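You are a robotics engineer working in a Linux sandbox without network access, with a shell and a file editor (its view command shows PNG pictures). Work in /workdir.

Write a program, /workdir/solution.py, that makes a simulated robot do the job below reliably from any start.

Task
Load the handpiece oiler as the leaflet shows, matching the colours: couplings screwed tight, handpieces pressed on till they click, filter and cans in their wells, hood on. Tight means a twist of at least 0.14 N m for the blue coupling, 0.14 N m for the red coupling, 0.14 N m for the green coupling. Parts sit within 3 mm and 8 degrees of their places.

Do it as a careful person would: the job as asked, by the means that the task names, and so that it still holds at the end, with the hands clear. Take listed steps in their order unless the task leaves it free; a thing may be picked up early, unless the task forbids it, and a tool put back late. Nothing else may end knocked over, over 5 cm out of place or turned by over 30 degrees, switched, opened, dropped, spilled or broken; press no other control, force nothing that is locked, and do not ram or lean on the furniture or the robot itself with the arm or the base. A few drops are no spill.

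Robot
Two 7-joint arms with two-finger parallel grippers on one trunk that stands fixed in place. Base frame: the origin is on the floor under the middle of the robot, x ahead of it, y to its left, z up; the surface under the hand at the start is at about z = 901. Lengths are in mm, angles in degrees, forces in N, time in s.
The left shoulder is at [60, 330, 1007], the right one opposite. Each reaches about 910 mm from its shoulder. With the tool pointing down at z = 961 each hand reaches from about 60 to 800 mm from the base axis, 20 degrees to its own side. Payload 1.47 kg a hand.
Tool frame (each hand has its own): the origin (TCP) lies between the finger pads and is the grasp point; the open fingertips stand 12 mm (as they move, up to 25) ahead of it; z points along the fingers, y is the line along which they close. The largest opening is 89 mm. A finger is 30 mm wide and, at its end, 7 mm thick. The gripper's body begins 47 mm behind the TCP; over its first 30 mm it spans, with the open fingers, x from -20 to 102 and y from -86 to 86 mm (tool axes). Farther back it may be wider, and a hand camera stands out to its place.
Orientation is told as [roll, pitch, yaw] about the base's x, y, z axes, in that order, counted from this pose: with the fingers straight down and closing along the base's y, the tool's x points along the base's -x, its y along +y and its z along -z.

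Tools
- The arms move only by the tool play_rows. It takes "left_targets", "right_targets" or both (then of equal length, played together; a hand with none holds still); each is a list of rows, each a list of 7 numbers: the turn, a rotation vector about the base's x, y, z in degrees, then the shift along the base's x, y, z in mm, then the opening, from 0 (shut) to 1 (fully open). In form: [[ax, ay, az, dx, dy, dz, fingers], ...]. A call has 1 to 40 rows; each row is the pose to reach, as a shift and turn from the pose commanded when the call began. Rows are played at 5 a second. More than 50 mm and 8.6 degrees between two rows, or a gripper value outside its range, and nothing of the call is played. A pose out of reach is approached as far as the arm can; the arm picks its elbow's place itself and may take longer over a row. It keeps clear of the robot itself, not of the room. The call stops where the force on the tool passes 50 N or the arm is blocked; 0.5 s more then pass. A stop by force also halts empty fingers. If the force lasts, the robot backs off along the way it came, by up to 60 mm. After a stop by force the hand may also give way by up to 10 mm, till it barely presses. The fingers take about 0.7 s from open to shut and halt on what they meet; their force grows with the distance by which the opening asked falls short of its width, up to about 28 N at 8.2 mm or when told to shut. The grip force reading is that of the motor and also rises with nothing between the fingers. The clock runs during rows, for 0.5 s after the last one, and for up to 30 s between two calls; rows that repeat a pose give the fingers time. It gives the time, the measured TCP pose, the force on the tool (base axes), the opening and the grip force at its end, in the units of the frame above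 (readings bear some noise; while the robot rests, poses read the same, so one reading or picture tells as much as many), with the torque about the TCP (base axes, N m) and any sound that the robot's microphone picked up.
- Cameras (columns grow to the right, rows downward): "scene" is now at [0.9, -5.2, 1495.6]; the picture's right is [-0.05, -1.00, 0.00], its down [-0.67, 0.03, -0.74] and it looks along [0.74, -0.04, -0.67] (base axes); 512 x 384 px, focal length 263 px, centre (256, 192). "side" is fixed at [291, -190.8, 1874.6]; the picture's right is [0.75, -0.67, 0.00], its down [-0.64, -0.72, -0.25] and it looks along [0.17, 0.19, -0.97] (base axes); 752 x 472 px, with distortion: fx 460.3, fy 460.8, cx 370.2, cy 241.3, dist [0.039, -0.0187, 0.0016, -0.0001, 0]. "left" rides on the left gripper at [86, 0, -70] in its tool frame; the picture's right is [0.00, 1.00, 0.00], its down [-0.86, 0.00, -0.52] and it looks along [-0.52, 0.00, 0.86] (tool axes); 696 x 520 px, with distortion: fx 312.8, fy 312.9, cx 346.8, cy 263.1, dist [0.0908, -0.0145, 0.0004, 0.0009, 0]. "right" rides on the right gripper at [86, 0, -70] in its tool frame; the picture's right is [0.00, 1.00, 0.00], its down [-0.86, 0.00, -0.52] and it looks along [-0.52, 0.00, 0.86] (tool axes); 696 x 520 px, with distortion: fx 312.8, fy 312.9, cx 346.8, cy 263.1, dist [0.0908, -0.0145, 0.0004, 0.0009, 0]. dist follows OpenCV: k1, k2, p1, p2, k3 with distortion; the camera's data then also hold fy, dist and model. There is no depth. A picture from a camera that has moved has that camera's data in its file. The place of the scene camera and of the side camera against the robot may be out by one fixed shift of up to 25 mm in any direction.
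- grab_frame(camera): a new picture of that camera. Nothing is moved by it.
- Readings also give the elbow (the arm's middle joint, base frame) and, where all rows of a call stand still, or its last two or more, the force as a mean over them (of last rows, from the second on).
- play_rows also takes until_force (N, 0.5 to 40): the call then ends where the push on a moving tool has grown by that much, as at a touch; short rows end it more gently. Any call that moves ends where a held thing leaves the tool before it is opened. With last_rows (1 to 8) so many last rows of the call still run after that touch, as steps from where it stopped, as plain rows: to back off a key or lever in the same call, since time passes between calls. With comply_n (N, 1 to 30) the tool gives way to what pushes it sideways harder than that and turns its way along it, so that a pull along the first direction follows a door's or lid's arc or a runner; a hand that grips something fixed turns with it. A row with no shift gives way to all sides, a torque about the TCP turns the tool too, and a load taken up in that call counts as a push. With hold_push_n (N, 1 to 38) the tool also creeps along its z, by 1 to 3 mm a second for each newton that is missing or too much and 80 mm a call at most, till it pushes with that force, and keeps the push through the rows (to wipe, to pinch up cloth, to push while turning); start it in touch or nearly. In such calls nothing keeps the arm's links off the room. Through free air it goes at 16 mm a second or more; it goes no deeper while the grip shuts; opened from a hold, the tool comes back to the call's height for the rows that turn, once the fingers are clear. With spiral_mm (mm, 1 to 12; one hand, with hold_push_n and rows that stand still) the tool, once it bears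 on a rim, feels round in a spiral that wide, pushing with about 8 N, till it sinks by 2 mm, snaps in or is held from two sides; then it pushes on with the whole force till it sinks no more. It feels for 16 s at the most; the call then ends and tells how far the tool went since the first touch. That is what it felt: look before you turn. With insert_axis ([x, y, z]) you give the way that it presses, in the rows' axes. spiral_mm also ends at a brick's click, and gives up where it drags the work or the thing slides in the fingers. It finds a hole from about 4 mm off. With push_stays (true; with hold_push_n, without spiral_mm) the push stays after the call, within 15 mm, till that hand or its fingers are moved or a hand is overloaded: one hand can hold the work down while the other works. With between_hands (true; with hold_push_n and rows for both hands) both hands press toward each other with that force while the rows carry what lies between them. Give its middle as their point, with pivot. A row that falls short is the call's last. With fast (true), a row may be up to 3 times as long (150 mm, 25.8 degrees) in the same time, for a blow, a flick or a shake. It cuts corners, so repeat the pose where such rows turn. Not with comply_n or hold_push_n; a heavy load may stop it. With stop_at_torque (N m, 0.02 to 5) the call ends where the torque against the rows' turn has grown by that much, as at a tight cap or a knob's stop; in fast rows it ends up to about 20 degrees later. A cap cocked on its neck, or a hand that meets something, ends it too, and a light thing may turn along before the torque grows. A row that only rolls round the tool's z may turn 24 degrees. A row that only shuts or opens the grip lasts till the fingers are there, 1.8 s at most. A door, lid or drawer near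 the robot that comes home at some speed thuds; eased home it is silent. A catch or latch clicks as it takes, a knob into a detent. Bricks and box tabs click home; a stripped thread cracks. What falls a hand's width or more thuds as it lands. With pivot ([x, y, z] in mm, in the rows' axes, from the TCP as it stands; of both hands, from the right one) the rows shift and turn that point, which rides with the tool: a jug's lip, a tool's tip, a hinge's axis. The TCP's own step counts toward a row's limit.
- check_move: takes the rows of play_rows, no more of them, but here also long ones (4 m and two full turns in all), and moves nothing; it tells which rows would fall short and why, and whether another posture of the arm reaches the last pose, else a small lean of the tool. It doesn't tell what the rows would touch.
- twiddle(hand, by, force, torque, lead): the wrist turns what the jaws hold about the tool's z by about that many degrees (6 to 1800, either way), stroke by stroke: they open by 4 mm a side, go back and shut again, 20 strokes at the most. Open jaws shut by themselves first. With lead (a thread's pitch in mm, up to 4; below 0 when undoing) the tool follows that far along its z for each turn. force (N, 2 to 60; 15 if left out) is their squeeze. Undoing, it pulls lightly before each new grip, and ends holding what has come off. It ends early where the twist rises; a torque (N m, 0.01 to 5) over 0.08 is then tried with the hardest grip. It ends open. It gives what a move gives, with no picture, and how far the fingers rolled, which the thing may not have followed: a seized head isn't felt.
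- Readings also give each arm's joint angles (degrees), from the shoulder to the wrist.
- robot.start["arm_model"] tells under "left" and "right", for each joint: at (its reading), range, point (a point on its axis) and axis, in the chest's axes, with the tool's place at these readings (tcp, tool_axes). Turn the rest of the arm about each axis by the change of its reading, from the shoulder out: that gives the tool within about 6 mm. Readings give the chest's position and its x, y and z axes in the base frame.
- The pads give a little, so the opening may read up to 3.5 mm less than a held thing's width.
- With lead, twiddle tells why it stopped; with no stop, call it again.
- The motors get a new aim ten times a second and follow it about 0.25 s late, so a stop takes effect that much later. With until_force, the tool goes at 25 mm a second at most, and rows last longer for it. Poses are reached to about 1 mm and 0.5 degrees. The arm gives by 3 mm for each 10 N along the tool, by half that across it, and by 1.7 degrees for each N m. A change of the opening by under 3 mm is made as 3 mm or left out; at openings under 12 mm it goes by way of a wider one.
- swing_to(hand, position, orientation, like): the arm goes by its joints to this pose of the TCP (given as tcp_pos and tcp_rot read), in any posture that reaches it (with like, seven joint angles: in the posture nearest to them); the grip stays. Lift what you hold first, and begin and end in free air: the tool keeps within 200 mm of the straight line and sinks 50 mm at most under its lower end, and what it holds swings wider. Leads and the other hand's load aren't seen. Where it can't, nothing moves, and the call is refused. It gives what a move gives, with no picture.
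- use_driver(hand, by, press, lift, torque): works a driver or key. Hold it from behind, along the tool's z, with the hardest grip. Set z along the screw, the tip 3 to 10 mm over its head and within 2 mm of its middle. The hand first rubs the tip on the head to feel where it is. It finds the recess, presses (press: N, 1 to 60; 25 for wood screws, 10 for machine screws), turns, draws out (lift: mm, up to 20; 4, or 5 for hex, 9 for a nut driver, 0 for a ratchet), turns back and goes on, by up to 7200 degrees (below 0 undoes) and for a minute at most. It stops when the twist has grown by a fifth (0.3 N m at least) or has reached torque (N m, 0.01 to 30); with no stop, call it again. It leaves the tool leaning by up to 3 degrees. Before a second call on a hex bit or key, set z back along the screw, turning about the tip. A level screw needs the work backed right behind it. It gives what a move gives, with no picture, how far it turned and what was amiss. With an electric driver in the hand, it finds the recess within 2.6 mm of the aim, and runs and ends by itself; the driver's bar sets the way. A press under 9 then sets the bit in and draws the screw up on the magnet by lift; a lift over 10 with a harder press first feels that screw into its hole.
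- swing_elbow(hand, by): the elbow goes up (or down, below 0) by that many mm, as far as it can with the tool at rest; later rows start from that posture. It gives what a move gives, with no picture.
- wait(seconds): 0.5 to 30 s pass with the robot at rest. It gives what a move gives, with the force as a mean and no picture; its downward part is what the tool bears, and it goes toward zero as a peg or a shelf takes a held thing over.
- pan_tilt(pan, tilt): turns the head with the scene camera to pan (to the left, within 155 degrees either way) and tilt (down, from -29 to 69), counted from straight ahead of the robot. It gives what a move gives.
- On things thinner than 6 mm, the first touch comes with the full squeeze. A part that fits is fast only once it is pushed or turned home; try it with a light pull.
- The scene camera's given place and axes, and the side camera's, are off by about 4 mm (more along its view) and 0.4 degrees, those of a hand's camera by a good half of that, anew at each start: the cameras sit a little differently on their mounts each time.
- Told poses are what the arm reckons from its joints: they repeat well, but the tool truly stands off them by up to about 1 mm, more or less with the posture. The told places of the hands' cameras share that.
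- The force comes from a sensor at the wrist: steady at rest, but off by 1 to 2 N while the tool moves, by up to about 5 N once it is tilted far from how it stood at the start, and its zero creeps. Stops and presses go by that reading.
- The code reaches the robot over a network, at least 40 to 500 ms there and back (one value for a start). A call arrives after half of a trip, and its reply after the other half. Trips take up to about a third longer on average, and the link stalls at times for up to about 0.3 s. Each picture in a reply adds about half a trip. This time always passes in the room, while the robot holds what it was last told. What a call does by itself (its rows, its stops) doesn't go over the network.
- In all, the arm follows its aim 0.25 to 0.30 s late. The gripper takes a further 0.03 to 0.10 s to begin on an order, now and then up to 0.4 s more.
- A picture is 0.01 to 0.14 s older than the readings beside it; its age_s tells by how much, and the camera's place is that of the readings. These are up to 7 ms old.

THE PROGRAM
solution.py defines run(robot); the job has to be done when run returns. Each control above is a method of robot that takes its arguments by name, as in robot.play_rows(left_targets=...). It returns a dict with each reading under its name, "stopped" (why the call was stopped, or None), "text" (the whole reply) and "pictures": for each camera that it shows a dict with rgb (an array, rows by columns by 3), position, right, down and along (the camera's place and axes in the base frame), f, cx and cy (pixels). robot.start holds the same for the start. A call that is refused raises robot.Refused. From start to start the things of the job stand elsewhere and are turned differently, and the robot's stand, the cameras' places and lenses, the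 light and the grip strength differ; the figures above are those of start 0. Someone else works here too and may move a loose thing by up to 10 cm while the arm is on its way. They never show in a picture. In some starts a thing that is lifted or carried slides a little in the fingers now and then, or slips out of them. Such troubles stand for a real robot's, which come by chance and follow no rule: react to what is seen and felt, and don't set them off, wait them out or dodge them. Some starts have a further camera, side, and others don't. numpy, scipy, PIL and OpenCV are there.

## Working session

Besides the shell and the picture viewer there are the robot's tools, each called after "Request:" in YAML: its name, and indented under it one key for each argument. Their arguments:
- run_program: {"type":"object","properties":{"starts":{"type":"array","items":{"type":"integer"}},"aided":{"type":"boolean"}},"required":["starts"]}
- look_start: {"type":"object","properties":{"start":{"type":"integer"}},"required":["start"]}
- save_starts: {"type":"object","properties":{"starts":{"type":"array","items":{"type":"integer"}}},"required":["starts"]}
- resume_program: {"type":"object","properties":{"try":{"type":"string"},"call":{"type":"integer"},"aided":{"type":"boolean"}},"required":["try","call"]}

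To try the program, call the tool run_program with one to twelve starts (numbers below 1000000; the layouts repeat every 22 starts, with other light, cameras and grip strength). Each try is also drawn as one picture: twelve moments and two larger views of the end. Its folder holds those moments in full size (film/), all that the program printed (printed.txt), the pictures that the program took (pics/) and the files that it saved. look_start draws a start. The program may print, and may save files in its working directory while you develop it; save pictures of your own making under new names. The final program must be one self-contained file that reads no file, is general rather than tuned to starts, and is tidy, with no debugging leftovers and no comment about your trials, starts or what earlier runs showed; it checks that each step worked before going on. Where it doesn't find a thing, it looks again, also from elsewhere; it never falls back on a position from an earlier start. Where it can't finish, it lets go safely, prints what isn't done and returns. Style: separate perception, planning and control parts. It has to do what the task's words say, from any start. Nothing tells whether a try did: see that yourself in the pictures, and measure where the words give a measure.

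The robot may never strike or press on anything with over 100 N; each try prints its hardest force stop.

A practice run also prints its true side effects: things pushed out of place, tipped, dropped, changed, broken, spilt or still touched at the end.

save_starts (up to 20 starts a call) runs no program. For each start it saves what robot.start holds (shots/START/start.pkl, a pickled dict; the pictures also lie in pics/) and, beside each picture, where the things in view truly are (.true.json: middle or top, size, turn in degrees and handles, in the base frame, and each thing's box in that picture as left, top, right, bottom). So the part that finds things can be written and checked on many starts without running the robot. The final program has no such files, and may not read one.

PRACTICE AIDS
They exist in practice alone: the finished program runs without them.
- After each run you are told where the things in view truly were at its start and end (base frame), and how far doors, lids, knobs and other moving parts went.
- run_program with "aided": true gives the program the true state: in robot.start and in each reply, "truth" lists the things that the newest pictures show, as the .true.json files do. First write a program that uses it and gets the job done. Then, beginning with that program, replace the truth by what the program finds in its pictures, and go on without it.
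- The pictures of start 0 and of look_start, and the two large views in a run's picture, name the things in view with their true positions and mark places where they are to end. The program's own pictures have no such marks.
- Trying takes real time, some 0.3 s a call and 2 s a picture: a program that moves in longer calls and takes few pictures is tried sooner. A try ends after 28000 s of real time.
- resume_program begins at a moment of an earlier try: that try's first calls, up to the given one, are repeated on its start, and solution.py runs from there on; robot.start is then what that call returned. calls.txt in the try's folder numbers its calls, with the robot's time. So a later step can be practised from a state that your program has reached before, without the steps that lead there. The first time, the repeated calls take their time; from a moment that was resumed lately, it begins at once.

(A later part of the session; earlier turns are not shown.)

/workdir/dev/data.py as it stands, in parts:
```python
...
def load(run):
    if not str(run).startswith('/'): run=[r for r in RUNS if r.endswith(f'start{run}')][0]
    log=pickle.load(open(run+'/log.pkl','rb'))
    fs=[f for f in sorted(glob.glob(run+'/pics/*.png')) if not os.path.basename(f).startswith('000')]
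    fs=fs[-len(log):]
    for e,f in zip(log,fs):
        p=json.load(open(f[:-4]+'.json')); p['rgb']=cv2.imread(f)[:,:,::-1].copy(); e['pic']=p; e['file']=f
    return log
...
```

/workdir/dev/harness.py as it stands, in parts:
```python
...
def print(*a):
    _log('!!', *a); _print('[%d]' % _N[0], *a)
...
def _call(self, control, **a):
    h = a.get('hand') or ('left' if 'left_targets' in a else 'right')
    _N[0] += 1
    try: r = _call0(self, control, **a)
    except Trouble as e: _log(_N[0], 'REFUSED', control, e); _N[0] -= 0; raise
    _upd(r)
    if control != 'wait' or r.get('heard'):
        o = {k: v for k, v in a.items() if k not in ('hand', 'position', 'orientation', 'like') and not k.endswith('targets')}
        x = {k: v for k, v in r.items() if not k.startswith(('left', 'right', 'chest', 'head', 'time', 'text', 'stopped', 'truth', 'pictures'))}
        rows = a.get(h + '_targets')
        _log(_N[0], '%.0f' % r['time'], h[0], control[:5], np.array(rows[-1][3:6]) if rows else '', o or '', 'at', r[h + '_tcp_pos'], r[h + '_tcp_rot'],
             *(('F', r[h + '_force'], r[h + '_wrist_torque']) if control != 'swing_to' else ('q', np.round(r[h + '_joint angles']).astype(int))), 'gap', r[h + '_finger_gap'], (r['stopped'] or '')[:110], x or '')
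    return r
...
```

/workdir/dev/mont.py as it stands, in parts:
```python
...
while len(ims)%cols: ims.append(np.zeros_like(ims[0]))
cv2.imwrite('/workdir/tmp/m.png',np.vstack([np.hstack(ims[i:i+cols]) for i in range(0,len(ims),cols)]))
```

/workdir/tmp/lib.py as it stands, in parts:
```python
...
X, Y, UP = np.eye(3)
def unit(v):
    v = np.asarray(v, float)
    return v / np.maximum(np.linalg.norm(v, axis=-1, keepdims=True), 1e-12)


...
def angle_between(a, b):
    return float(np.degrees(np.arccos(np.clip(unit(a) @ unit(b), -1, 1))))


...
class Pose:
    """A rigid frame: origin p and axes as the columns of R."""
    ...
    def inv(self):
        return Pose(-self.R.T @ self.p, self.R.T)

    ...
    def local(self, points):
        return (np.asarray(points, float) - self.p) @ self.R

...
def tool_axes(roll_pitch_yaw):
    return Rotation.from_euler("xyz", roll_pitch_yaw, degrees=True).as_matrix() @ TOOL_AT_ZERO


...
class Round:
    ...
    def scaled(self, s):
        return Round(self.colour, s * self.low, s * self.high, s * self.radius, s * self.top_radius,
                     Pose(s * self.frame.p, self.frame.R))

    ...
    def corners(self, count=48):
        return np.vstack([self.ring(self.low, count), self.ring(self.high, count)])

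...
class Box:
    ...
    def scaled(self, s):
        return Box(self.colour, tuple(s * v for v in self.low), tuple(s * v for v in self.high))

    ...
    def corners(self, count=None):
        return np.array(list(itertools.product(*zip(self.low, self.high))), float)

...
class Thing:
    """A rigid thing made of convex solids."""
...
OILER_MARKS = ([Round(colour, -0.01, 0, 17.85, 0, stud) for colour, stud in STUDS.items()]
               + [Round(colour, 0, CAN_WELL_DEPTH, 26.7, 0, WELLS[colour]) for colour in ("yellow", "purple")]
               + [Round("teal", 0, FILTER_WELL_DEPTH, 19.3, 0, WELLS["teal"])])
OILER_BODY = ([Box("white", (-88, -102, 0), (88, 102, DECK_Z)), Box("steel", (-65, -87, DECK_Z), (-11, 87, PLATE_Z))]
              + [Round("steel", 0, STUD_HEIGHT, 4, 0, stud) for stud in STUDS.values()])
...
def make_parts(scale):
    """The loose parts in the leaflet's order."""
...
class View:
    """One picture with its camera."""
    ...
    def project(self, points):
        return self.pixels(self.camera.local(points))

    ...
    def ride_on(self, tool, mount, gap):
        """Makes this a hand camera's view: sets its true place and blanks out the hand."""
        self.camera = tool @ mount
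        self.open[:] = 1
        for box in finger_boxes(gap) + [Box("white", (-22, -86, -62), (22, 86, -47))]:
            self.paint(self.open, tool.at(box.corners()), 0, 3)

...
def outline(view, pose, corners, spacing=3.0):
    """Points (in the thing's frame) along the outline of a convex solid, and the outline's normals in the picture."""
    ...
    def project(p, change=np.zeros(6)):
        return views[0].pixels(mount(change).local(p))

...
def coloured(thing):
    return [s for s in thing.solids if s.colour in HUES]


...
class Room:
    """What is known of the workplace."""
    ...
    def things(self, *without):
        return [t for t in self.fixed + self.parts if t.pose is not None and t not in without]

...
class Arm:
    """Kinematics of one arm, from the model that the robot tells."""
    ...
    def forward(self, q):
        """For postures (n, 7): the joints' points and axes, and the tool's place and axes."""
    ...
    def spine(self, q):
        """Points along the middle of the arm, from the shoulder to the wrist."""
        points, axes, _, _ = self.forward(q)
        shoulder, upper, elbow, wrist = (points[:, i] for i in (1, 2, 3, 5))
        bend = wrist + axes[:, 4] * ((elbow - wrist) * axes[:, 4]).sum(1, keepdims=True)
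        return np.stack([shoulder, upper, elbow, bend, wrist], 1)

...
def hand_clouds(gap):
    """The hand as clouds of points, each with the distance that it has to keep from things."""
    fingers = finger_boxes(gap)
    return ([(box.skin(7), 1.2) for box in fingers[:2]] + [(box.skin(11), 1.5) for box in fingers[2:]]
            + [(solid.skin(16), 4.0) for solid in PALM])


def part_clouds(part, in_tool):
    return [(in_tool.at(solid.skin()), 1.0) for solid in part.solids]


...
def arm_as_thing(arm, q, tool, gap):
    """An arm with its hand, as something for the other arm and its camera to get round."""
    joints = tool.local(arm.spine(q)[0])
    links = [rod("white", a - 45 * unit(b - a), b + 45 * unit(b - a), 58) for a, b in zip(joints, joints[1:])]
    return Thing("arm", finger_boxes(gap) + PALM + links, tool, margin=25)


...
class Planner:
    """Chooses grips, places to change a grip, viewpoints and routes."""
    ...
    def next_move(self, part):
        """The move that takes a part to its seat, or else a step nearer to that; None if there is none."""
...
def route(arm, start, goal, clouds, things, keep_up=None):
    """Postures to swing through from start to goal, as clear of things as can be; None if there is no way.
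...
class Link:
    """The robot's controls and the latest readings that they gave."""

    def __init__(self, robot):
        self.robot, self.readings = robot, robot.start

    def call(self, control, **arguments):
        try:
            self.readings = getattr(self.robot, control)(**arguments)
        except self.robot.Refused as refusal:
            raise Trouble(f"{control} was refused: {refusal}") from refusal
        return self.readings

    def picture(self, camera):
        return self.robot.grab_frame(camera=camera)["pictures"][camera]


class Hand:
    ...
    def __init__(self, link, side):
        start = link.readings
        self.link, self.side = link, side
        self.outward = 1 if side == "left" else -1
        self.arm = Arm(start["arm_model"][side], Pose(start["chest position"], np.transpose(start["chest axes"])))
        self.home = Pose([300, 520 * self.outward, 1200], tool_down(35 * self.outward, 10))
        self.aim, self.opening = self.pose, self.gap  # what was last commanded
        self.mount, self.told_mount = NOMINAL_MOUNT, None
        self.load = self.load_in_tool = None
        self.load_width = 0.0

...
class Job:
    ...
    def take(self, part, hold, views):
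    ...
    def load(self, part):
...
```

```bash
cd /workdir && grep -v " swing \|PIC" runs/011_start5/log.txt | head -100 | cut -c1-250
```

```text
    find_mount [ 85.6  -0.2 -70.7] 0.11 (0.4s)
    find_mount [ 84.3  -0.3 -70.8] 0.09 (0.4s)
    find_oiler (array([603. ,  20.6, 915.6]), -1.7, np.float64(1.038)) (0.7s)
    find_surroundings [('cloth', ([603.,  21., 916.]), ([-160., -640.,   -8.]), ([ 206., -340.,   37.])), ('cloth', ([603.,  21., 916.]), ([-106.,  392.,   -8.]), ([140., 668.,  37.])), ('leaflet', ([735.,  17., 908.]), ([   0., -212.,    0.]), ([250
    find cleaner can foot [431.  147.7 931.4] tilt 90.0 az -178 yaw 2.1 | TRUE(27) err [-1.1 -0.5  0.4] tilt 91 yaw 4 (0.4s)
    find_part sure 0.58 (0.5s)
    find oil can foot [593.6 173.5 915.6] tilt 0.0 az 0 yaw -0.0 | TRUE(27) err [-0.4  0.5 -1.2] tilt 0 yaw -2 (0.5s)
    find splash hood foot [674.4 229.9 915.6] tilt 0.0 az 0 yaw -8.8 | TRUE(27) err [-0.6 -0.1 -1.5] tilt 0 yaw 172 (0.4s)
    find blue coupling foot [ 421.  -186.9  921.2] tilt 90.0 az -25 yaw -24.7 | TRUE(27) err [-0.5  0.5 -1.8] tilt 90 yaw 66 (0.5s)
    find red coupling foot [ 520.5 -188.9  928.9] tilt 90.0 az 144 yaw 144.1 | TRUE(27) err [-0.2 -0.2 -1.1] tilt 90 yaw -127 (0.5s)
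    find green coupling foot [502.1  43.6 928.9] tilt 90.0 az -160 yaw 20.4 | TRUE(27) err [ 0.1  1.2 -1.1] tilt 90 yaw -70 (0.6s)
    find blue handpiece foot [ 631.2 -121.7  919.6] tilt 0.0 az 0 yaw -29.0 | TRUE(27) err [-0.6 -0.5 -0.4] tilt 0 yaw -27 (0.9s)
    find red handpiece foot [ 629.8 -182.4  919.1] tilt 0.0 az 0 yaw -3.0 | TRUE(27) err [ 0.5  0.4 -0.9] tilt 0 yaw -2 (1.0s)
    find green handpiece foot [ 628.  -243.5  919.5] tilt 0.0 az 0 yaw 25.0 | TRUE(27) err [ 0.4  0.  -0.5] tilt 0 yaw 23 (1.0s)
    find mist filter foot [544.6 303.4 915.6] tilt 0.0 az 0 yaw -0.0 | TRUE(27) err [ 0.6  0.4 -1.6] tilt 0 yaw 1 (0.9s)
====== 27 blue coupling
    find blue coupling foot [ 420.8 -187.   921.2] tilt 90.0 az -23 yaw 156.5 | TRUE(33) err [-0.5  0.8 -1.8] tilt 90 yaw 66 (0.2s)
    next_move blue coupling: r lean 19 cam -23 open 42 -> r lean 70 cam 43 open 42 seat True merit 1.2 (1.3s)
34 54 r play_ [0. 0. 0.]  at [421.0, -160.2, 1046.0] [0.4, -21.0, -75.1] F [0.2, 0.3, -0.1] [-0.05, 0.05, -0.01] gap 42.8  
38 61 r play_ [ -9.2   4.  -57. ] {'until_force': 8.0} at [439.4, -195.0, 937.7] [0.1, -19.9, 156.3] F [0.1, 0.2, -0.1] [-0.03, 0.03, 0.01] gap 42.8  
39 62 r play_ [0. 0. 0.]  at [439.6, -195.0, 938.0] [0.0, -19.9, 156.4] F [0.7, 1.1, 1.1] [0.01, 0.03, 0.02] gap 26.8  
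40 64 r play_ [ 0.  0. 45.]  at [439.2, -195.3, 983.2] [0.1, -19.9, 156.3] F [-0.1, 0.1, -0.2] [-0.04, -0.01, 0.0] gap 26.8  
42 REFUSED swing_to swing_to was refused: it found no way there; nothing moved
!! Trouble: swing_to was refused: it found no way there; nothing moved.
43 74 r play_ [  0.   0. -70.] {'until_force': 4.0} at [479.6, -102.5, 990.5] [-7.7, 11.9, 173.3] F [-0.3, 0.6, -0.2] [-0.09, -0.04, -0.02] gap 26.8  
44 76 r play_ [0. 0. 0.]  at [479.5, -102.5, 990.3] [-7.7, 11.9, 173.3] F [-0.4, 0.7, 0.1] [-0.1, -0.05, -0.02] gap 46.8  
45 77 r play_ [-6.3 -3.1 55.9]  at [472.7, -105.2, 1046.0] [-7.7, 11.9, 173.4] F [-0.4, 0.4, 0.0] [-0.05, -0.04, -0.02] gap 46.8  
47 80 r play_ [0. 0. 0.]  at [421.7, -149.1, 1074.9] [-25.9, 17.4, 171.8] F [-0.2, 0.4, 0.3] [-0.06, -0.01, -0.02] gap 88.7  
    find blue coupling foot [486.7 -86.1 933.9] tilt 111.0 az -21 yaw -20.6 | TRUE(52) err [-0.5 -0.1 -0.6] tilt 115 yaw 138 (0.2s)
    next_move blue coupling: r lean 0 cam -110 open 52 -> r lean 0 cam 41 open 52 seat False merit 2.3 (0.5s)
53 88 r play_ [0. 0. 0.]  at [421.8, -26.0, 1059.1] [41.8, 14.5, -167.5] F [-0.4, 0.0, 0.4] [0.04, -0.01, 0.04] gap 52.0  
58 96 r play_ [  0.   0. -55.] {'until_force': 8.0} at [499.9, -99.4, 945.7] [0.1, 0.2, 69.3] F [0.0, 0.3, 0.5] [-0.04, 0.01, 0.01] gap 52.0  
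59 97 r play_ [0. 0. 0.]  at [499.8, -98.8, 946.3] [0.1, 0.2, 69.3] F [-0.3, 0.9, 2.0] [-0.05, 0.03, 0.01] gap 38.9  
60 100 r play_ [ 0.  0. 45.]  at [499.9, -99.1, 990.7] [0.0, 0.2, 69.3] F [0.0, 0.5, -0.5] [-0.09, 0.02, 0.0] gap 38.3  
63 107 r play_ [  0.   0. -33.] {'until_force': 4.0} at [355.7, 4.5, 950.2] [0.1, 0.0, -138.7] F [-0.2, 0.4, -0.3] [-0.06, -0.02, 0.01] gap 38.3  
65 REFUSED swing_to swing_to was refused: it found no way there; nothing moved
67 115 r play_ [ 0.  0. 45.]  at [355.6, 4.5, 994.4] [0.1, 0.0, -138.7] F [0.0, 0.3, -0.3] [-0.05, 0.02, 0.01] gap 38.3  
!! Trouble: swing_to was refused: it found no way there; nothing moved.
68 122 r play_ [  0.   0. -70.] {'until_force': 4.0} at [355.9, 5.2, 938.9] [0.1, 0.1, -138.7] F [0.2, 0.6, 0.6] [-0.05, 0.01, 0.01] gap 38.3 stopped in row 31 (right hand): the force on the tool changed by as much as was asked; the commanded pose no
69 123 r play_ [0. 0. 0.]  at [355.9, 5.2, 938.9] [0.1, 0.1, -138.7] F [0.0, 0.3, 0.2] [-0.04, 0.01, 0.01] gap 58.0  
70 124 r play_ [ 0.   0.  56.3]  at [355.8, 4.4, 995.1] [0.1, 0.1, -138.7] F [-0.1, 0.1, 0.1] [-0.02, -0.01, -0.01] gap 58.0  
72 127 r play_ [0. 0. 0.]  at [354.5, -8.3, 1052.3] [0.3, -6.0, -150.1] F [0.1, 0.3, 0.0] [-0.03, 0.03, 0.01] gap 88.7  
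    find blue coupling foot [352.4 -27.6 921.2] tilt 90.0 az 130 yaw -50.3 | TRUE(77) err [-1.2 -0.6 -1.8] tilt 85 yaw -52 (0.2s)
    next_move blue coupling: r lean 9 cam 129 open 42 -> r lean 80 cam -1 open 42 seat True merit 1.4 (1.1s)
78 135 r play_ [0. 0. 0.]  at [251.9, -11.2, 998.1] [51.7, 12.1, -105.4] F [-0.7, 0.8, 1.0] [-0.06, 0.06, -0.08] gap 42.8  
82 143 r play_ [  3.1  -3.7 -54.8] {'until_force': 8.0} at [338.6, -11.6, 940.8] [0.3, -10.0, -50.4] F [-0.6, 0.2, 0.9] [-0.01, -0.06, 0.01] gap 42.8  
83 144 r play_ [0. 0. 0.]  at [338.6, -11.6, 940.8] [0.3, -10.0, -50.4] F [-0.7, 0.1, 1.1] [-0.02, -0.06, 0.01] gap 26.8  
84 146 r play_ [ 0.  0. 45.]  at [338.9, -11.3, 985.2] [-0.3, -10.0, -50.3] F [-0.2, 0.4, 0.0] [-0.04, -0.02, 0.01] gap 26.8  
85 REFUSED swing_to swing_to was refused: it found no way there; nothing moved
!! Trouble: swing_to was refused: it found no way there; nothing moved.
87 155 r play_ [  0.   0. -70.] {'until_force': 4.0} at [312.7, -118.2, 940.8] [-0.3, -10.0, -140.3] F [0.2, 0.2, 0.4] [-0.01, 0.0, 0.01] gap 26.8 stopped in row 25 (right hand): the force on the tool changed by as much as was asked; the commanded po
88 156 r play_ [0. 0. 0.]  at [312.7, -118.2, 940.8] [-0.3, -10.0, -140.3] F [0.1, 0.1, 0.4] [-0.01, 0.01, 0.0] gap 46.4  
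89 158 r play_ [ 3.9  3.  56.1]  at [316.7, -115.4, 996.7] [-0.3, -9.9, -140.3] F [0.0, 0.2, 0.5] [-0.02, 0.0, 0.01] gap 46.4  
91 161 r play_ [0. 0. 0.]  at [301.2, -128.3, 1049.9] [0.3, -6.1, -135.0] F [0.0, -0.1, 0.3] [0.02, -0.01, 0.01] gap 88.4  
    find blue coupling foot [ 295.6 -131.9  921.2] tilt 90.0 az 41 yaw -139.2 | TRUE(96) err [-0.7 -0.  -1.8] tilt 85 yaw -142 (0.2s)
    next_move blue coupling: r lean 9 cam 40 open 42 -> r lean 80 cam -1 open 42 seat True merit 1.5 (1.1s)
97 169 r play_ [0. 0. 0.]  at [271.2, -226.5, 995.2] [-51.3, 12.1, -179.9] F [-0.4, 0.6, 0.3] [-0.09, -0.04, -0.05] gap 42.5  
101 176 r play_ [ -3.6  -3.1 -54.8] {'until_force': 8.0} at [311.3, -118.2, 940.8] [-0.1, -10.1, -139.2] F [0.0, 0.6, 0.2] [-0.07, 0.0, 0.02] gap 42.5  
102 177 r play_ [0. 0. 0.]  at [311.5, -118.2, 941.0] [-0.1, -10.0, -139.2] F [-0.1, 0.8, 0.3] [-0.08, -0.01, 0.02] gap 26.8  
103 180 r play_ [ 0.  0. 45.]  at [311.1, -118.4, 985.8] [-0.1, -10.0, -139.2] F [0.2, 0.2, -0.5] [-0.02, 0.03, 0.01] gap 26.8  
106 187 r play_ [  0.    0.  -26.1] {'until_force': 4.0} at [546.0, 82.2, 1005.6] [-1.1, 80.0, 177.2] F [-0.6, 0.9, 0.4] [-0.01, 0.1, -0.12] gap 26.8  
    anchor pic 109 True shift [ 0.8  0.7 -0.1] (0.1s)
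    anchor pic 113 True shift [-1.5  0.8 -0.9] (0.1s)
    anchor pic 117 True shift [-0.1  0.5 -0.3] (0.1s)
    find_held blue coupling sure 0.85 slid [-0.3 -0.6 -1.2] 1.0 foot [564.6  82.4 984.5] tilt 1.0 az -169 yaw 178.2 seatoff [-0.7  0.5 22.1] | TRUE(117) err [ 0.3  0.3 -1.3] tilt 5 yaw 156 (0.1s)
118 202 r play_ [ 1.3 -0.7  0.5] {'until_force': 8.0} at [547.1, 81.3, 1006.9] [-0.6, 78.9, 177.7] F [-0.9, 0.4, 0.3] [-0.01, 0.09, -0.05] gap 26.8  
119 206 r play_ [  0.    0.  -21.9] {'until_force': 4.0} at [546.9, 81.8, 987.6] [0.0, 78.9, 178.3] F [-1.0, 1.0, 0.8] [-0.1, 0.14, -0.11] gap 26.8 stopped in row 16 (right hand): the force on the tool changed by as much as was asked; the commanded p
120 207 r play_ [0. 0. 0.]  at [546.9, 81.8, 987.6] [0.0, 78.9, 178.3] F [-0.8, 0.9, 1.0] [-0.02, 0.13, -0.12] gap 42.5  
122 212 r play_ [-35.3   1.   42.1]  at [511.6, 82.9, 1029.8] [0.2, 78.8, 178.6] F [-0.5, 0.5, 0.7] [0.0, 0.09, -0.06] gap 42.5  
125 219 l play_ [0. 0. 0.]  at [300.5, 520.2, 1200.2] [0.0, 10.0, -144.9] F [0.4, 0.8, -0.2] [-0.12, 0.04, -0.02] gap 40.9  
128 226 l play_ [  0.   0. -45.] {'until_force': 8.0} at [566.0, 81.6, 993.3] [-0.1, -0.1, 135.1] F [0.4, 0.4, 0.0] [-0.06, 0.05, 0.01] gap 40.9  
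129 232 l twidd  {'by': 60, 'force': 20, 'torque': 0.2, 'lead': 1.5} at [564.9, 80.8, 993.4] [0.0, -0.2, 74.9] F [0.3, 0.8, -0.3] [-0.1, 0.04, 0.0] gap 39.2  {'fingers rolled': 60.0, 'strokes': 1}
130 236 l play_ [ 0.4  1.1 -0.2] {'until_force': 8.0} at [565.3, 82.5, 993.2] [0.0, -0.1, 135.3] F [0.2, 0.8, -0.2] [-0.11, 0.03, 0.0] gap 39.2  
131 243 l twidd  {'by': 60, 'force': 20, 'torque': 0.2, 'lead': 1.5} at [565.2, 82.0, 993.0] [0.0, 0.1, 75.1] F [0.2, 0.3, -0.2] [-0.04, 0.01, 0.0] gap 40.9  {'fingers rolled': 60.0, 'strokes': 1}
132 246 l play_ [ 0.1 -0.1  0.2] {'until_force': 8.0} at [564.7, 81.4, 992.9] [0.0, 0.0, 135.1] F [0.4, 0.4, -0.7] [-0.06, 0.06, 0.0] gap 40.9  
133 253 l twidd  {'by': 60, 'force': 20, 'torque': 0.2, 'lead': 1.5} at [565.1, 81.7, 992.7] [-0.1, 0.0, 75.1] F [0.4, 0.3, -0.4] [-0.04, 0.06, 0.0] gap 40.3  {'fingers rolled': 60.0, 'strokes': 1}
134 256 l play_ [0.2 0.2 0.5] {'until_force': 8.0} at [565.1, 82.5, 993.3] [0.0, 0.1, 134.8] F [0.2, 0.6, -0.4] [-0.07, 0.02, 0.0] gap 40.9  
135 263 l twidd  {'by': 60, 'force': 20, 'torque': 0.2, 'lead': 1.5} at [565.4, 81.7, 993.1] [0.0, 0.1, 74.9] F [0.3, 0.5, -0.2] [-0.07, 0.04, 0.0] gap 39.2  {'fingers rolled': 60.0, 'strokes': 1}
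136 267 l play_ [-0.1  0.2  0.1] {'until_force': 8.0} at [565.0, 81.4, 993.3] [0.1, 0.2, 134.9] F [0.3, 0.3, -0.3] [-0.04, 0.03, 0.01] gap 39.2  
137 274 l twidd  {'by': 60, 'force': 20, 'torque': 0.2, 'lead': 1.5} at [565.4, 81.4, 993.0] [0.3, 0.2, 74.9] F [0.5, 0.7, -0.3] [-0.11, 0.07, 0.01] gap 40.9  {'fingers rolled': 60.0, 'strokes': 1}
138 277 l play_ [-0.1  0.5  0.2] {'until_force': 8.0} at [565.0, 81.6, 993.2] [-0.1, 0.0, 135.1] F [0.5, 0.3, -0.2] [-0.05, 0.06, 0.0] gap 40.9  
139 284 l twidd  {'by': 60, 'force': 20, 'torque': 0.2, 'lead': 1.5} at [565.5, 82.0, 992.8] [0.1, -0.1, 75.1] F [0.5, 0.3, -0.4] [-0.04, 0.07, 0.0] gap 40.9  {'fingers rolled': 60.0, 'strokes': 1}
140 287 l play_ [-0.2 -0.1  0.4] {'until_force': 8.0} at [564.9, 81.7, 993.4] [0.2, 0.0, 135.2] F [0.6, 0.4, -0.1] [-0.06, 0.08, 0.01] gap 40.9  
141 294 l twidd  {'by': 60, 'force': 20, 'torque': 0.2, 'lead': 1.5} at [565.3, 81.6, 993.3] [0.1, 0.0, 75.0] F [0.3, 0.3, -0.5] [-0.05, 0.03, 0.01] gap 39.2  {'fingers rolled': 60.0, 'strokes': 1}
142 298 l play_ [ 0.   0.3 -0.1] {'until_force': 8.0} at [564.5, 81.7, 993.4] [0.1, 0.0, 134.9] F [0.5, 0.1, -0.5] [-0.02, 0.06, 0.0] gap 39.2  
143 304 l twidd  {'by': 60, 'force': 20, 'torque': 0.2, 'lead': 1.5} at [565.2, 81.9, 993.2] [0.1, -0.1, 75.1] F [0.5, 0.6, -0.5] [-0.09, 0.06, 0.0] gap 40.9  {'fingers rolled': 60.0, 'strokes': 1}
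144 308 l play_ [ 0.1 -0.  -0. ] {'until_force': 8.0} at [565.0, 81.4, 993.4] [0.2, 0.0, 134.9] F [0.8, 0.5, -0.4] [-0.07, 0.1, 0.0] gap 40.9  
145 314 l twidd  {'by': 60, 'force': 20, 'torque': 0.2, 'lead': 1.5} at [565.0, 81.1, 992.8] [0.1, 0.0, 74.9] F [0.6, 0.5, -0.4] [-0.07, 0.08, 0.0] gap 40.9  {'fingers rolled': 60.0, 'strokes': 1}
146 318 l play_ [0.3 0.8 0.4] {'until_force': 8.0} at [565.8, 82.3, 993.0] [0.0, 0.1, 135.0] F [0.4, 0.3, -0.4] [-0.05, 0.04, 0.0] gap 40.9  
147 325 l twidd  {'by': 60, 'force': 20, 'torque': 0.2, 'lead': 1.5} at [565.1, 81.8, 992.7] [0.0, -0.1, 75.1] F [0.7, 0.6, -0.5] [-0.08, 0.1, 0.0] gap 39.2  {'fingers rolled': 60.0, 'strokes': 1}
148 329 l play_ [0.2 0.1 0.5] {'until_force': 8.0} at [565.1, 81.6, 993.3] [0.1, -0.1, 135.0] F [0.4, 0.5, -0.3] [-0.06, 0.06, 0.01] gap 39.2  
149 335 l twidd  {'by': 60, 'force': 20, 'torque': 0.2, 'lead': 1.5} at [565.2, 81.5, 993.2] [0.1, -0.1, 75.0] F [0.3, 0.4, -0.5] [-0.06, 0.03, 0.01] gap 40.9  {'fingers rolled': 60.0, 'strokes': 1}
150 339 l play_ [ 0.1  0.4 -0. ] {'until_force': 8.0} at [564.9, 82.1, 993.3] [-0.2, 0.2, 135.1] F [0.5, 0.2, -0.3] [-0.03, 0.07, 0.0] gap 40.9  
151 346 l twidd  {'by': 60, 'force': 20, 'torque': 0.2, 'lead': 1.5} at [565.2, 81.9, 993.2] [-0.1, 0.1, 75.1] F [0.5, 0.5, -0.3] [-0.08, 0.06, 0.0] gap 40.9  {'fingers rolled': 60.0, 'strokes': 1}
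152 350 l play_ [ 0.1 -0.  -0. ] {'until_force': 8.0} at [565.5, 81.7, 992.5] [0.0, -0.2, 134.9] F [0.4, 0.5, -0.4] [-0.08, 0.04, 0.0] gap 40.9  
153 356 l twidd  {'by': 60, 'force': 20, 'torque': 0.2, 'lead': 1.5} at [565.1, 81.2, 992.6] [0.0, -0.2, 74.9] F [0.6, 0.3, -0.6] [-0.04, 0.07, 0.0] gap 39.2  {'fingers rolled': 60.0, 'strokes': 1}
154 360 l play_ [0.2 0.7 0.6] {'until_force': 8.0} at [564.9, 82.1, 993.3] [0.0, 0.2, 134.8] F [0.7, 0.0, -0.3] [-0.01, 0.08, 0.0] gap 39.2  
155 366 l twidd  {'by': 60, 'force': 20, 'torque': 0.2, 'lead': 1.5} at [565.2, 81.8, 993.1] [0.1, 0.2, 74.9] F [0.6, 0.2, -0.3] [-0.03, 0.07, 0.0] gap 40.9  {'fingers rolled': 60.0, 'strokes': 1}
156 370 l play_ [0.1 0.1 0.1] {'until_force': 8.0} at [565.2, 81.5, 993.1] [0.0, -0.2, 135.2] F [0.7, 0.4, -0.1] [-0.06, 0.1, 0.01] gap 40.9  
157 377 l twidd  {'by': 60, 'force': 20, 'torque': 0.2, 'lead': 1.5} at [565.0, 81.3, 993.1] [-0.2, -0.1, 75.0] F [0.5, 0.2, -0.3] [-0.03, 0.07, 0.0] gap 40.9  {'fingers rolled': 60.0, 'strokes': 1}
```

```bash
cd /workdir && grep -B3 REFUSED runs/011_start5/log.txt | cut -c1-200
```

```text
39 62 r play_ [0. 0. 0.]  at [439.6, -195.0, 938.0] [0.0, -19.9, 156.4] F [0.7, 1.1, 1.1] [0.01, 0.03, 0.02] gap 26.8  
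40 64 r play_ [ 0.  0. 45.]  at [439.2, -195.3, 983.2] [0.1, -19.9, 156.3] F [-0.1, 0.1, -0.2] [-0.04, -0.01, 0.0] gap 26.8  
41 66 r swing   at [478.8, -102.3, 1060.4] [-7.7, 12.0, 173.4] q [ 26 -12   3 118   0  59  34] gap 26.8  
42 REFUSED swing_to swing_to was refused: it found no way there; nothing moved
--
62 105 r swing   at [355.6, 4.9, 983.3] [0.1, 0.1, -138.6] q [ 48  -5   1 120   0  65   7] gap 38.3  
63 107 r play_ [  0.   0. -33.] {'until_force': 4.0} at [355.7, 4.5, 950.2] [0.1, 0.0, -138.7] F [-0.2, 0.4, -0.3] [-0.06, -0.02, 0.01] gap 38.3  
64 110 l swing   at [165.0, 230.2, 1211.2] [-40.3, 2.0, 152.5] q [ 55 -41  18 115 -25 128  28] gap 88.7  
65 REFUSED swing_to swing_to was refused: it found no way there; nothing moved
--
82 143 r play_ [  3.1  -3.7 -54.8] {'until_force': 8.0} at [338.6, -11.6, 940.8] [0.3, -10.0, -50.4] F [-0.6, 0.2, 0.9] [-0.01, -0.06, 0.01] gap 42.8  
83 144 r play_ [0. 0. 0.]  at [338.6, -11.6, 940.8] [0.3, -10.0, -50.4] F [-0.7, 0.1, 1.1] [-0.02, -0.06, 0.01] gap 26.8  
84 146 r play_ [ 0.  0. 45.]  at [338.9, -11.3, 985.2] [-0.3, -10.0, -50.3] F [-0.2, 0.4, 0.0] [-0.04, -0.02, 0.01] gap 26.8  
85 REFUSED swing_to swing_to was refused: it found no way there; nothing moved
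```

```bash
cd /workdir && grep -v " swing \|PIC" runs/011_start5/log.txt | sed -n '106,135p' | cut -c1-230; cat > dev/rec.py <<'E'
import sys,pickle,glob,json,os
sys.path[:0]=['/workdir/tmp']
import lib
from lib import *
np.set_printoptions(precision=1,suppress=True,linewidth=190)
def P(x): return None if x is None else Pose(*x)
class Run:
    def __init__(s,name):
        s.dir=name if name.startswith('/') else sorted(glob.glob(f'/workdir/runs/{name}'))[-1]; s.R=[]
        with open(s.dir+'/rec.pkl','rb') as f:
            while True:
                try: s.R.append(pickle.load(f))
                except EOFError: break
        s.start=int(s.dir.split('start')[1])
        d=pickle.load(open('/workdir/shots/0/start.pkl','rb')); r=s.R[0]['readings']
        model=s.R[0].get('model') or d['arm_model']
        s.arms={h:Arm(model[h],Pose(r['chest position'],np.array(r['chest axes']).T)) for h in('left','right')}
        s.files=sorted(f for f in glob.glob(s.dir+'/pics/*.png') if not os.path.basename(f).startswith('000'))
        s.files.sort(key=lambda f:int(os.path.basename(f).split('_')[0]))
        pics=s.of('pic'); s.pic={e['n']:(e,f) for e,f in zip(pics,s.files[-len(pics):])} if len(s.files)>=len(pics) else {e['n']:(e,f) for e,f in zip(pics,s.files)}
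    def of(s,kind,part=None): return [e for e in s.R if e['kind']==kind and (part is None or part in e.get('part',''))]
    def at(s,n,kind=None): return [e for e in s.R if e['n']<=n and kind in(None,e['kind'])][-1]
    def view(s,n,cam=None):
        e,f=s.pic[n]; p=json.load(open(f[:-4]+'.json')); p['rgb']=cv2.imread(f)[:,:,::-1].copy()
        v=View(p); h=s.R[-1]['hands'][e['cam']]; v.raw=p['rgb']; v.n=n; v.tool=v.told@P(h['told']).inv(); v.side=e['cam']
        v.ride_on(v.tool,P(h['mount']),e['readings'][e['cam']+'_finger_gap'])
        if cam is not None: v.camera=P(cam)
        return v
    def views(s,e,raw=False): return [s.view(n,None if raw else c) for n,c in e['views']]
    def room(s,e):
        r=Room.__new__(Room); r.scale=e['scale']
        r.oiler=Thing('oiler',[x.scaled(r.scale) for x in OILER_MARKS+OILER_BODY],P(e['oiler']),margin=0)
        F=[Thing(n,[getattr(lib,x[0])(*x[1:]) for x in S],P(p),m) for n,p,m,S in e['fixed']]
        r.table,r.board=F[:2]; r.fixed=F[:2]+[r.oiler]+F[2:]; r.parts=make_parts(r.scale)
        for p in r.parts: p.pose,p.done=P(e['parts'][p.name][0]),e['parts'][p.name][1]
        r.P={p.name:p for p in r.parts}
        return r
    def tool(s,e,h): return Pose(e['readings'][h+'_tcp_pos'],tool_axes(e['readings'][h+'_tcp_rot']))
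    def q(s,e,h): return np.array(e['readings'][h+'_joint angles'])
    def armthing(s,e,h): return arm_as_thing(s.arms[h],s.q(e,h),s.tool(e,h),e['readings'][h+'_finger_gap'])
def crop(v,centre,mm,px=360,draw=(),gain=1.0):
    """draw: (pose, solids, bgr)"""
    c=v.project(centre); r=mm*v.focal[0]/v.camera.local(centre)[2]; k=px/(2*r)
    up=unit(v.project(centre+UP*5)-c) if angle_between(v.camera.p-centre,UP)>20 else np.array([0,-1.])
    A=k*np.array([[-up[1],up[0]],[-up[0],-up[1]]]); M=np.column_stack([A,px/2-A@c])
    im=cv2.warpAffine(np.clip(v.raw[:,:,::-1]*gain,0,255).astype(np.uint8),M,(px,px),flags=cv2.INTER_CUBIC)
    for pose,solids,col in draw:
        for so in solids:
            pts=outline(v,pose,so.corners(),2.5)[0] if not isinstance(so,np.ndarray) else so
            for q in v.project(pose.at(pts))@A.T+M[:,2]: cv2.circle(im,tuple(np.round(q*8).astype(int)),6,col,-1,cv2.LINE_AA,3)
    cv2.putText(im,str(v.n),(3,14),0,.5,(0,0,255),1); return im
def sheet(ims,cols,f='/workdir/tmp/m.png'):
    ims=list(ims)
    while len(ims)%cols: ims.append(np.zeros_like(ims[0]))
    cv2.imwrite(f,np.vstack([np.hstack(ims[i:i+cols]) for i in range(0,len(ims),cols)]))
E
cat > tmp/t.py <<'E'
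import sys; sys.path[:0]=['dev']
from rec import *
r=Run('011_start5'); ims=[]
print(len(r.files),len(r.of('pic')))
for e in r.of('held')+[e for e in r.of('find','blue coupling') if 170<e['n']<190]:
    room=r.room(e); p=room.P[e['part']]
    for v in r.views(e): ims.append(crop(v,p.centre,50,340,[(p.pose,p.solids,(0,255,255)),(room.oiler.pose,coloured(room.oiler),(0,255,0))]))
sheet(ims,4)
for n in (33,77):
    e=r.at(n,'plan'); room=r.room(e); p=room.P[e['part']]; m=Planner(room,r.arms).next_move(p); a=r.arms['right']
    it=m.take.pose.inv()@p.pose
    way=route(a,m.take.lifted_joints,m.leave.lifted_joints,hand_clouds(27)+part_clouds(p,it),room.things(p))
    W=[m.take.lifted_joints]+way; print(np.array(W))
    for x,y in zip(W,W[1:]):
        q=np.linspace(x,y,9); print(a.forward(q)[2].T); print('wrist',a.spine(q)[:,4].T)
E
python3 tmp/t.py
```

```text
163 408 l twidd  {'by': 60, 'force': 20, 'torque': 0.2, 'lead': 1.5} at [564.8, 81.3, 993.0] [-0.2, 0.0, 74.8] F [0.6, 0.5, -0.1] [-0.07, 0.07, 0.01] gap 40.9  {'fingers rolled': 60.0, 'strokes': 1}
164 412 l play_ [0.5 0.6 0.2] {'until_force': 8.0} at [565.4, 82.0, 993.8] [0.3, -0.1, 135.2] F [0.7, 0.5, -0.6] [-0.07, 0.09, 0.01] gap 40.9  
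165 418 l twidd  {'by': 60, 'force': 20, 'torque': 0.2, 'lead': 1.5} at [565.4, 81.6, 992.8] [0.2, -0.1, 75.3] F [0.8, 0.3, -0.3] [-0.05, 0.11, 0.01] gap 39.2  {'fingers rolled': 60.0, 'strokes': 1}
166 422 l play_ [-0.1  0.3  0.4] {'until_force': 8.0} at [565.2, 82.0, 993.6] [0.2, -0.1, 134.9] F [0.4, 0.3, -0.3] [-0.05, 0.05, 0.0] gap 39.2  
167 434 l twidd  {'by': 60, 'force': 20, 'torque': 0.2, 'lead': 1.5} at [564.8, 81.6, 993.8] [0.1, 0.3, 122.6] F [0.6, 0.4, -0.4] [-0.06, 0.07, 0.01] gap 40.3 the twist at the wrist rose to the torque asked for {'fingers rolled': 
168 435 l play_ [-0.  0. 45.]  at [564.7, 81.0, 1038.6] [0.1, 0.3, 122.6] F [0.6, 0.4, -0.5] [-0.06, 0.08, 0.0] gap 40.3  
171 440 l play_ [0. 0. 0.]  at [552.0, 32.4, 1092.3] [0.2, -31.0, 74.7] F [0.9, 0.7, -0.3] [-0.07, 0.1, 0.04] gap 88.4  
    anchor pic 173 True shift [-1.5 -0.3 -0.8] (0.1s)
    anchor pic 176 True shift [-0.8  1.6  0.3] (0.1s)
    find_seated sure 0.80 (0.0s)
    find blue coupling foot [565.3  81.5 959.1] tilt 0.0 az -67 yaw 178.3 seatoff [-0.  -0.4 -3.3] | TRUE(176) err [ 0.3  0.5 -4.7] tilt 0 yaw 93 (0.0s)
!! Trouble: the blue coupling doesn't sit right.
    find_part sure 0.00 (0.0s)
    find_part sure 0.07 (0.1s)
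    find blue coupling None (0.1s)
!! Trouble: the blue coupling isn't where it was.
197 475 r play_ [0. 0. 0.]  at [400.1, -329.9, 1169.6] [0.2, 44.8, -179.9] F [-0.6, 0.3, 0.4] [-0.03, -0.03, -0.03] gap 88.7  
    find cleaner can foot [431.3 148.  931.4] tilt 90.0 az -178 yaw 2.2 | TRUE(208) err [-0.8 -0.4  0.4] tilt 91 yaw 4 (0.5s)
    find_part sure 0.57 (0.5s)
    find oil can foot [593.7 173.7 915.6] tilt 0.0 az 0 yaw -0.0 | TRUE(208) err [-0.3  0.7 -1.2] tilt 0 yaw -2 (0.6s)
    find_part sure 0.58 (0.4s)
    find splash hood foot [674.9 230.8 915.6] tilt 0.0 az 0 yaw -8.8 | TRUE(208) err [-0.1  0.8 -1.5] tilt 0 yaw 172 (0.4s)
    find_part sure 0.23 (0.5s)
    find_part sure 0.18 (0.4s)
    find blue coupling None (0.9s)
    find red coupling foot [ 522.4 -186.4  928.9] tilt 90.0 az 145 yaw 144.6 | TRUE(208) err [ 0.6  0.1 -1.1] tilt 90 yaw 143 (0.5s)
    find green coupling foot [501.3  46.1 928.9] tilt 90.0 az -160 yaw 19.7 | TRUE(208) err [ 0.2  1.  -1.1] tilt 90 yaw -159 (0.6s)
    find blue handpiece foot [ 631.2 -121.5  919.4] tilt 0.0 az 0 yaw -24.0 | TRUE(208) err [-0.5 -0.  -0.5] tilt 0 yaw -27 (1.0s)
    find red handpiece foot [ 630.  -182.2  918.8] tilt 0.0 az 0 yaw -3.0 | TRUE(208) err [ 0.7  0.6 -1.1] tilt 0 yaw -2 (1.1s)
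    find green handpiece foot [ 628.3 -243.6  919. ] tilt 0.0 az 0 yaw 25.0 | TRUE(208) err [ 0.6 -0.  -1. ] tilt 0 yaw 23 (1.0s)
138 138
[[ 12.8  -0.5  -0.1 113.6  11.7  83.3  33.1]
 [ 24.3 -11.5   3.9 118.1   0.7  59.3  33.9]
 [ 33.8  13.4   0.7 131.3 -14.4 -35.3   8.6]]
[[ 439.8  446.8  453.6  459.9  465.5  470.5  474.5  477.6  479.4]
 [-195.2 -186.1 -176.4 -165.8 -154.5 -142.5 -129.7 -116.3 -102.3]
 [ 983.1  988.9  995.8 1003.8 1012.9 1023.2 1034.5 1046.8 1060. ]]
wrist [[ 445.7  436.5  426.9  416.8  406.3  395.5  384.2  372.7  360.9]
 [-243.  -231.5 -220.5 -209.9 -199.8 -190.2 -181.1 -172.6 -164.6]
 [1236.8 1242.9 1248.8 1254.6 1260.2 1265.6 1270.9 1276.  1280.9]]
[[ 479.4  512.8  540.   560.4  573.6  579.3  577.5  568.6  553.1]
 [-102.3  -81.8  -60.   -37.2  -13.7    9.8   32.3   52.9   70.3]
 [1060.  1049.3 1041.1 1035.2 1031.4 1029.3 1028.8 1029.6 1031.5]]
wrist [[ 360.9  370.5  377.8  382.6  385.1  385.3  383.4  379.4  373.5]
 [-164.6 -155.4 -146.7 -138.9 -131.8 -125.8 -120.9 -117.2 -114.8]
 [1280.9 1251.9 1222.4 1192.6 1162.6 1132.7 1103.  1073.9 1045.3]]
[[  53.6   -7.7    0.1  122.2  -10.4   68.3  -71.9]
 [  54.8    9.5    0.3  112.1  -99.4   56.6  121.4]
 [  55.2   14.4    0.1  114.5 -103.8   58.3  129.9]]
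[[ 339.   377.1  413.6  447.2  477.   502.3  522.4  537.   545.8]
 [ -11.5  -18.   -19.5  -15.4   -5.7    9.5   29.8   54.4   82.4]
 [ 985.7  989.8  998.9 1012.  1027.8 1045.  1062.3 1078.3 1091.9]]
wrist [[ 270.9  276.   280.9  285.8  290.5  295.   299.4  303.7  307.8]
 [ -42.5  -33.8  -25.2  -16.7   -8.2    0.2    8.4   16.5   24.5]
 [1232.9 1226.9 1220.5 1213.6 1206.4 1198.8 1190.8 1182.4 1173.7]]
[[ 545.8  546.   546.2  546.3  546.3  546.3  546.2  546.   545.8]
 [  82.4   82.6   82.8   82.8   82.9   82.8   82.8   82.6   82.4]
 [1091.9 1084.3 1076.7 1069.2 1061.7 1054.2 1046.7 1039.3 1031.9]]
wrist [[ 307.8  308.2  308.6  308.9  309.1  309.3  309.5  309.5  309.6]
 [  24.5   25.5   26.6   27.5   28.3   29.1   29.8   30.4   31. ]
 [1173.7 1167.3 1160.9 1154.5 1148.1 1141.7 1135.4 1129.  1122.6]]
```

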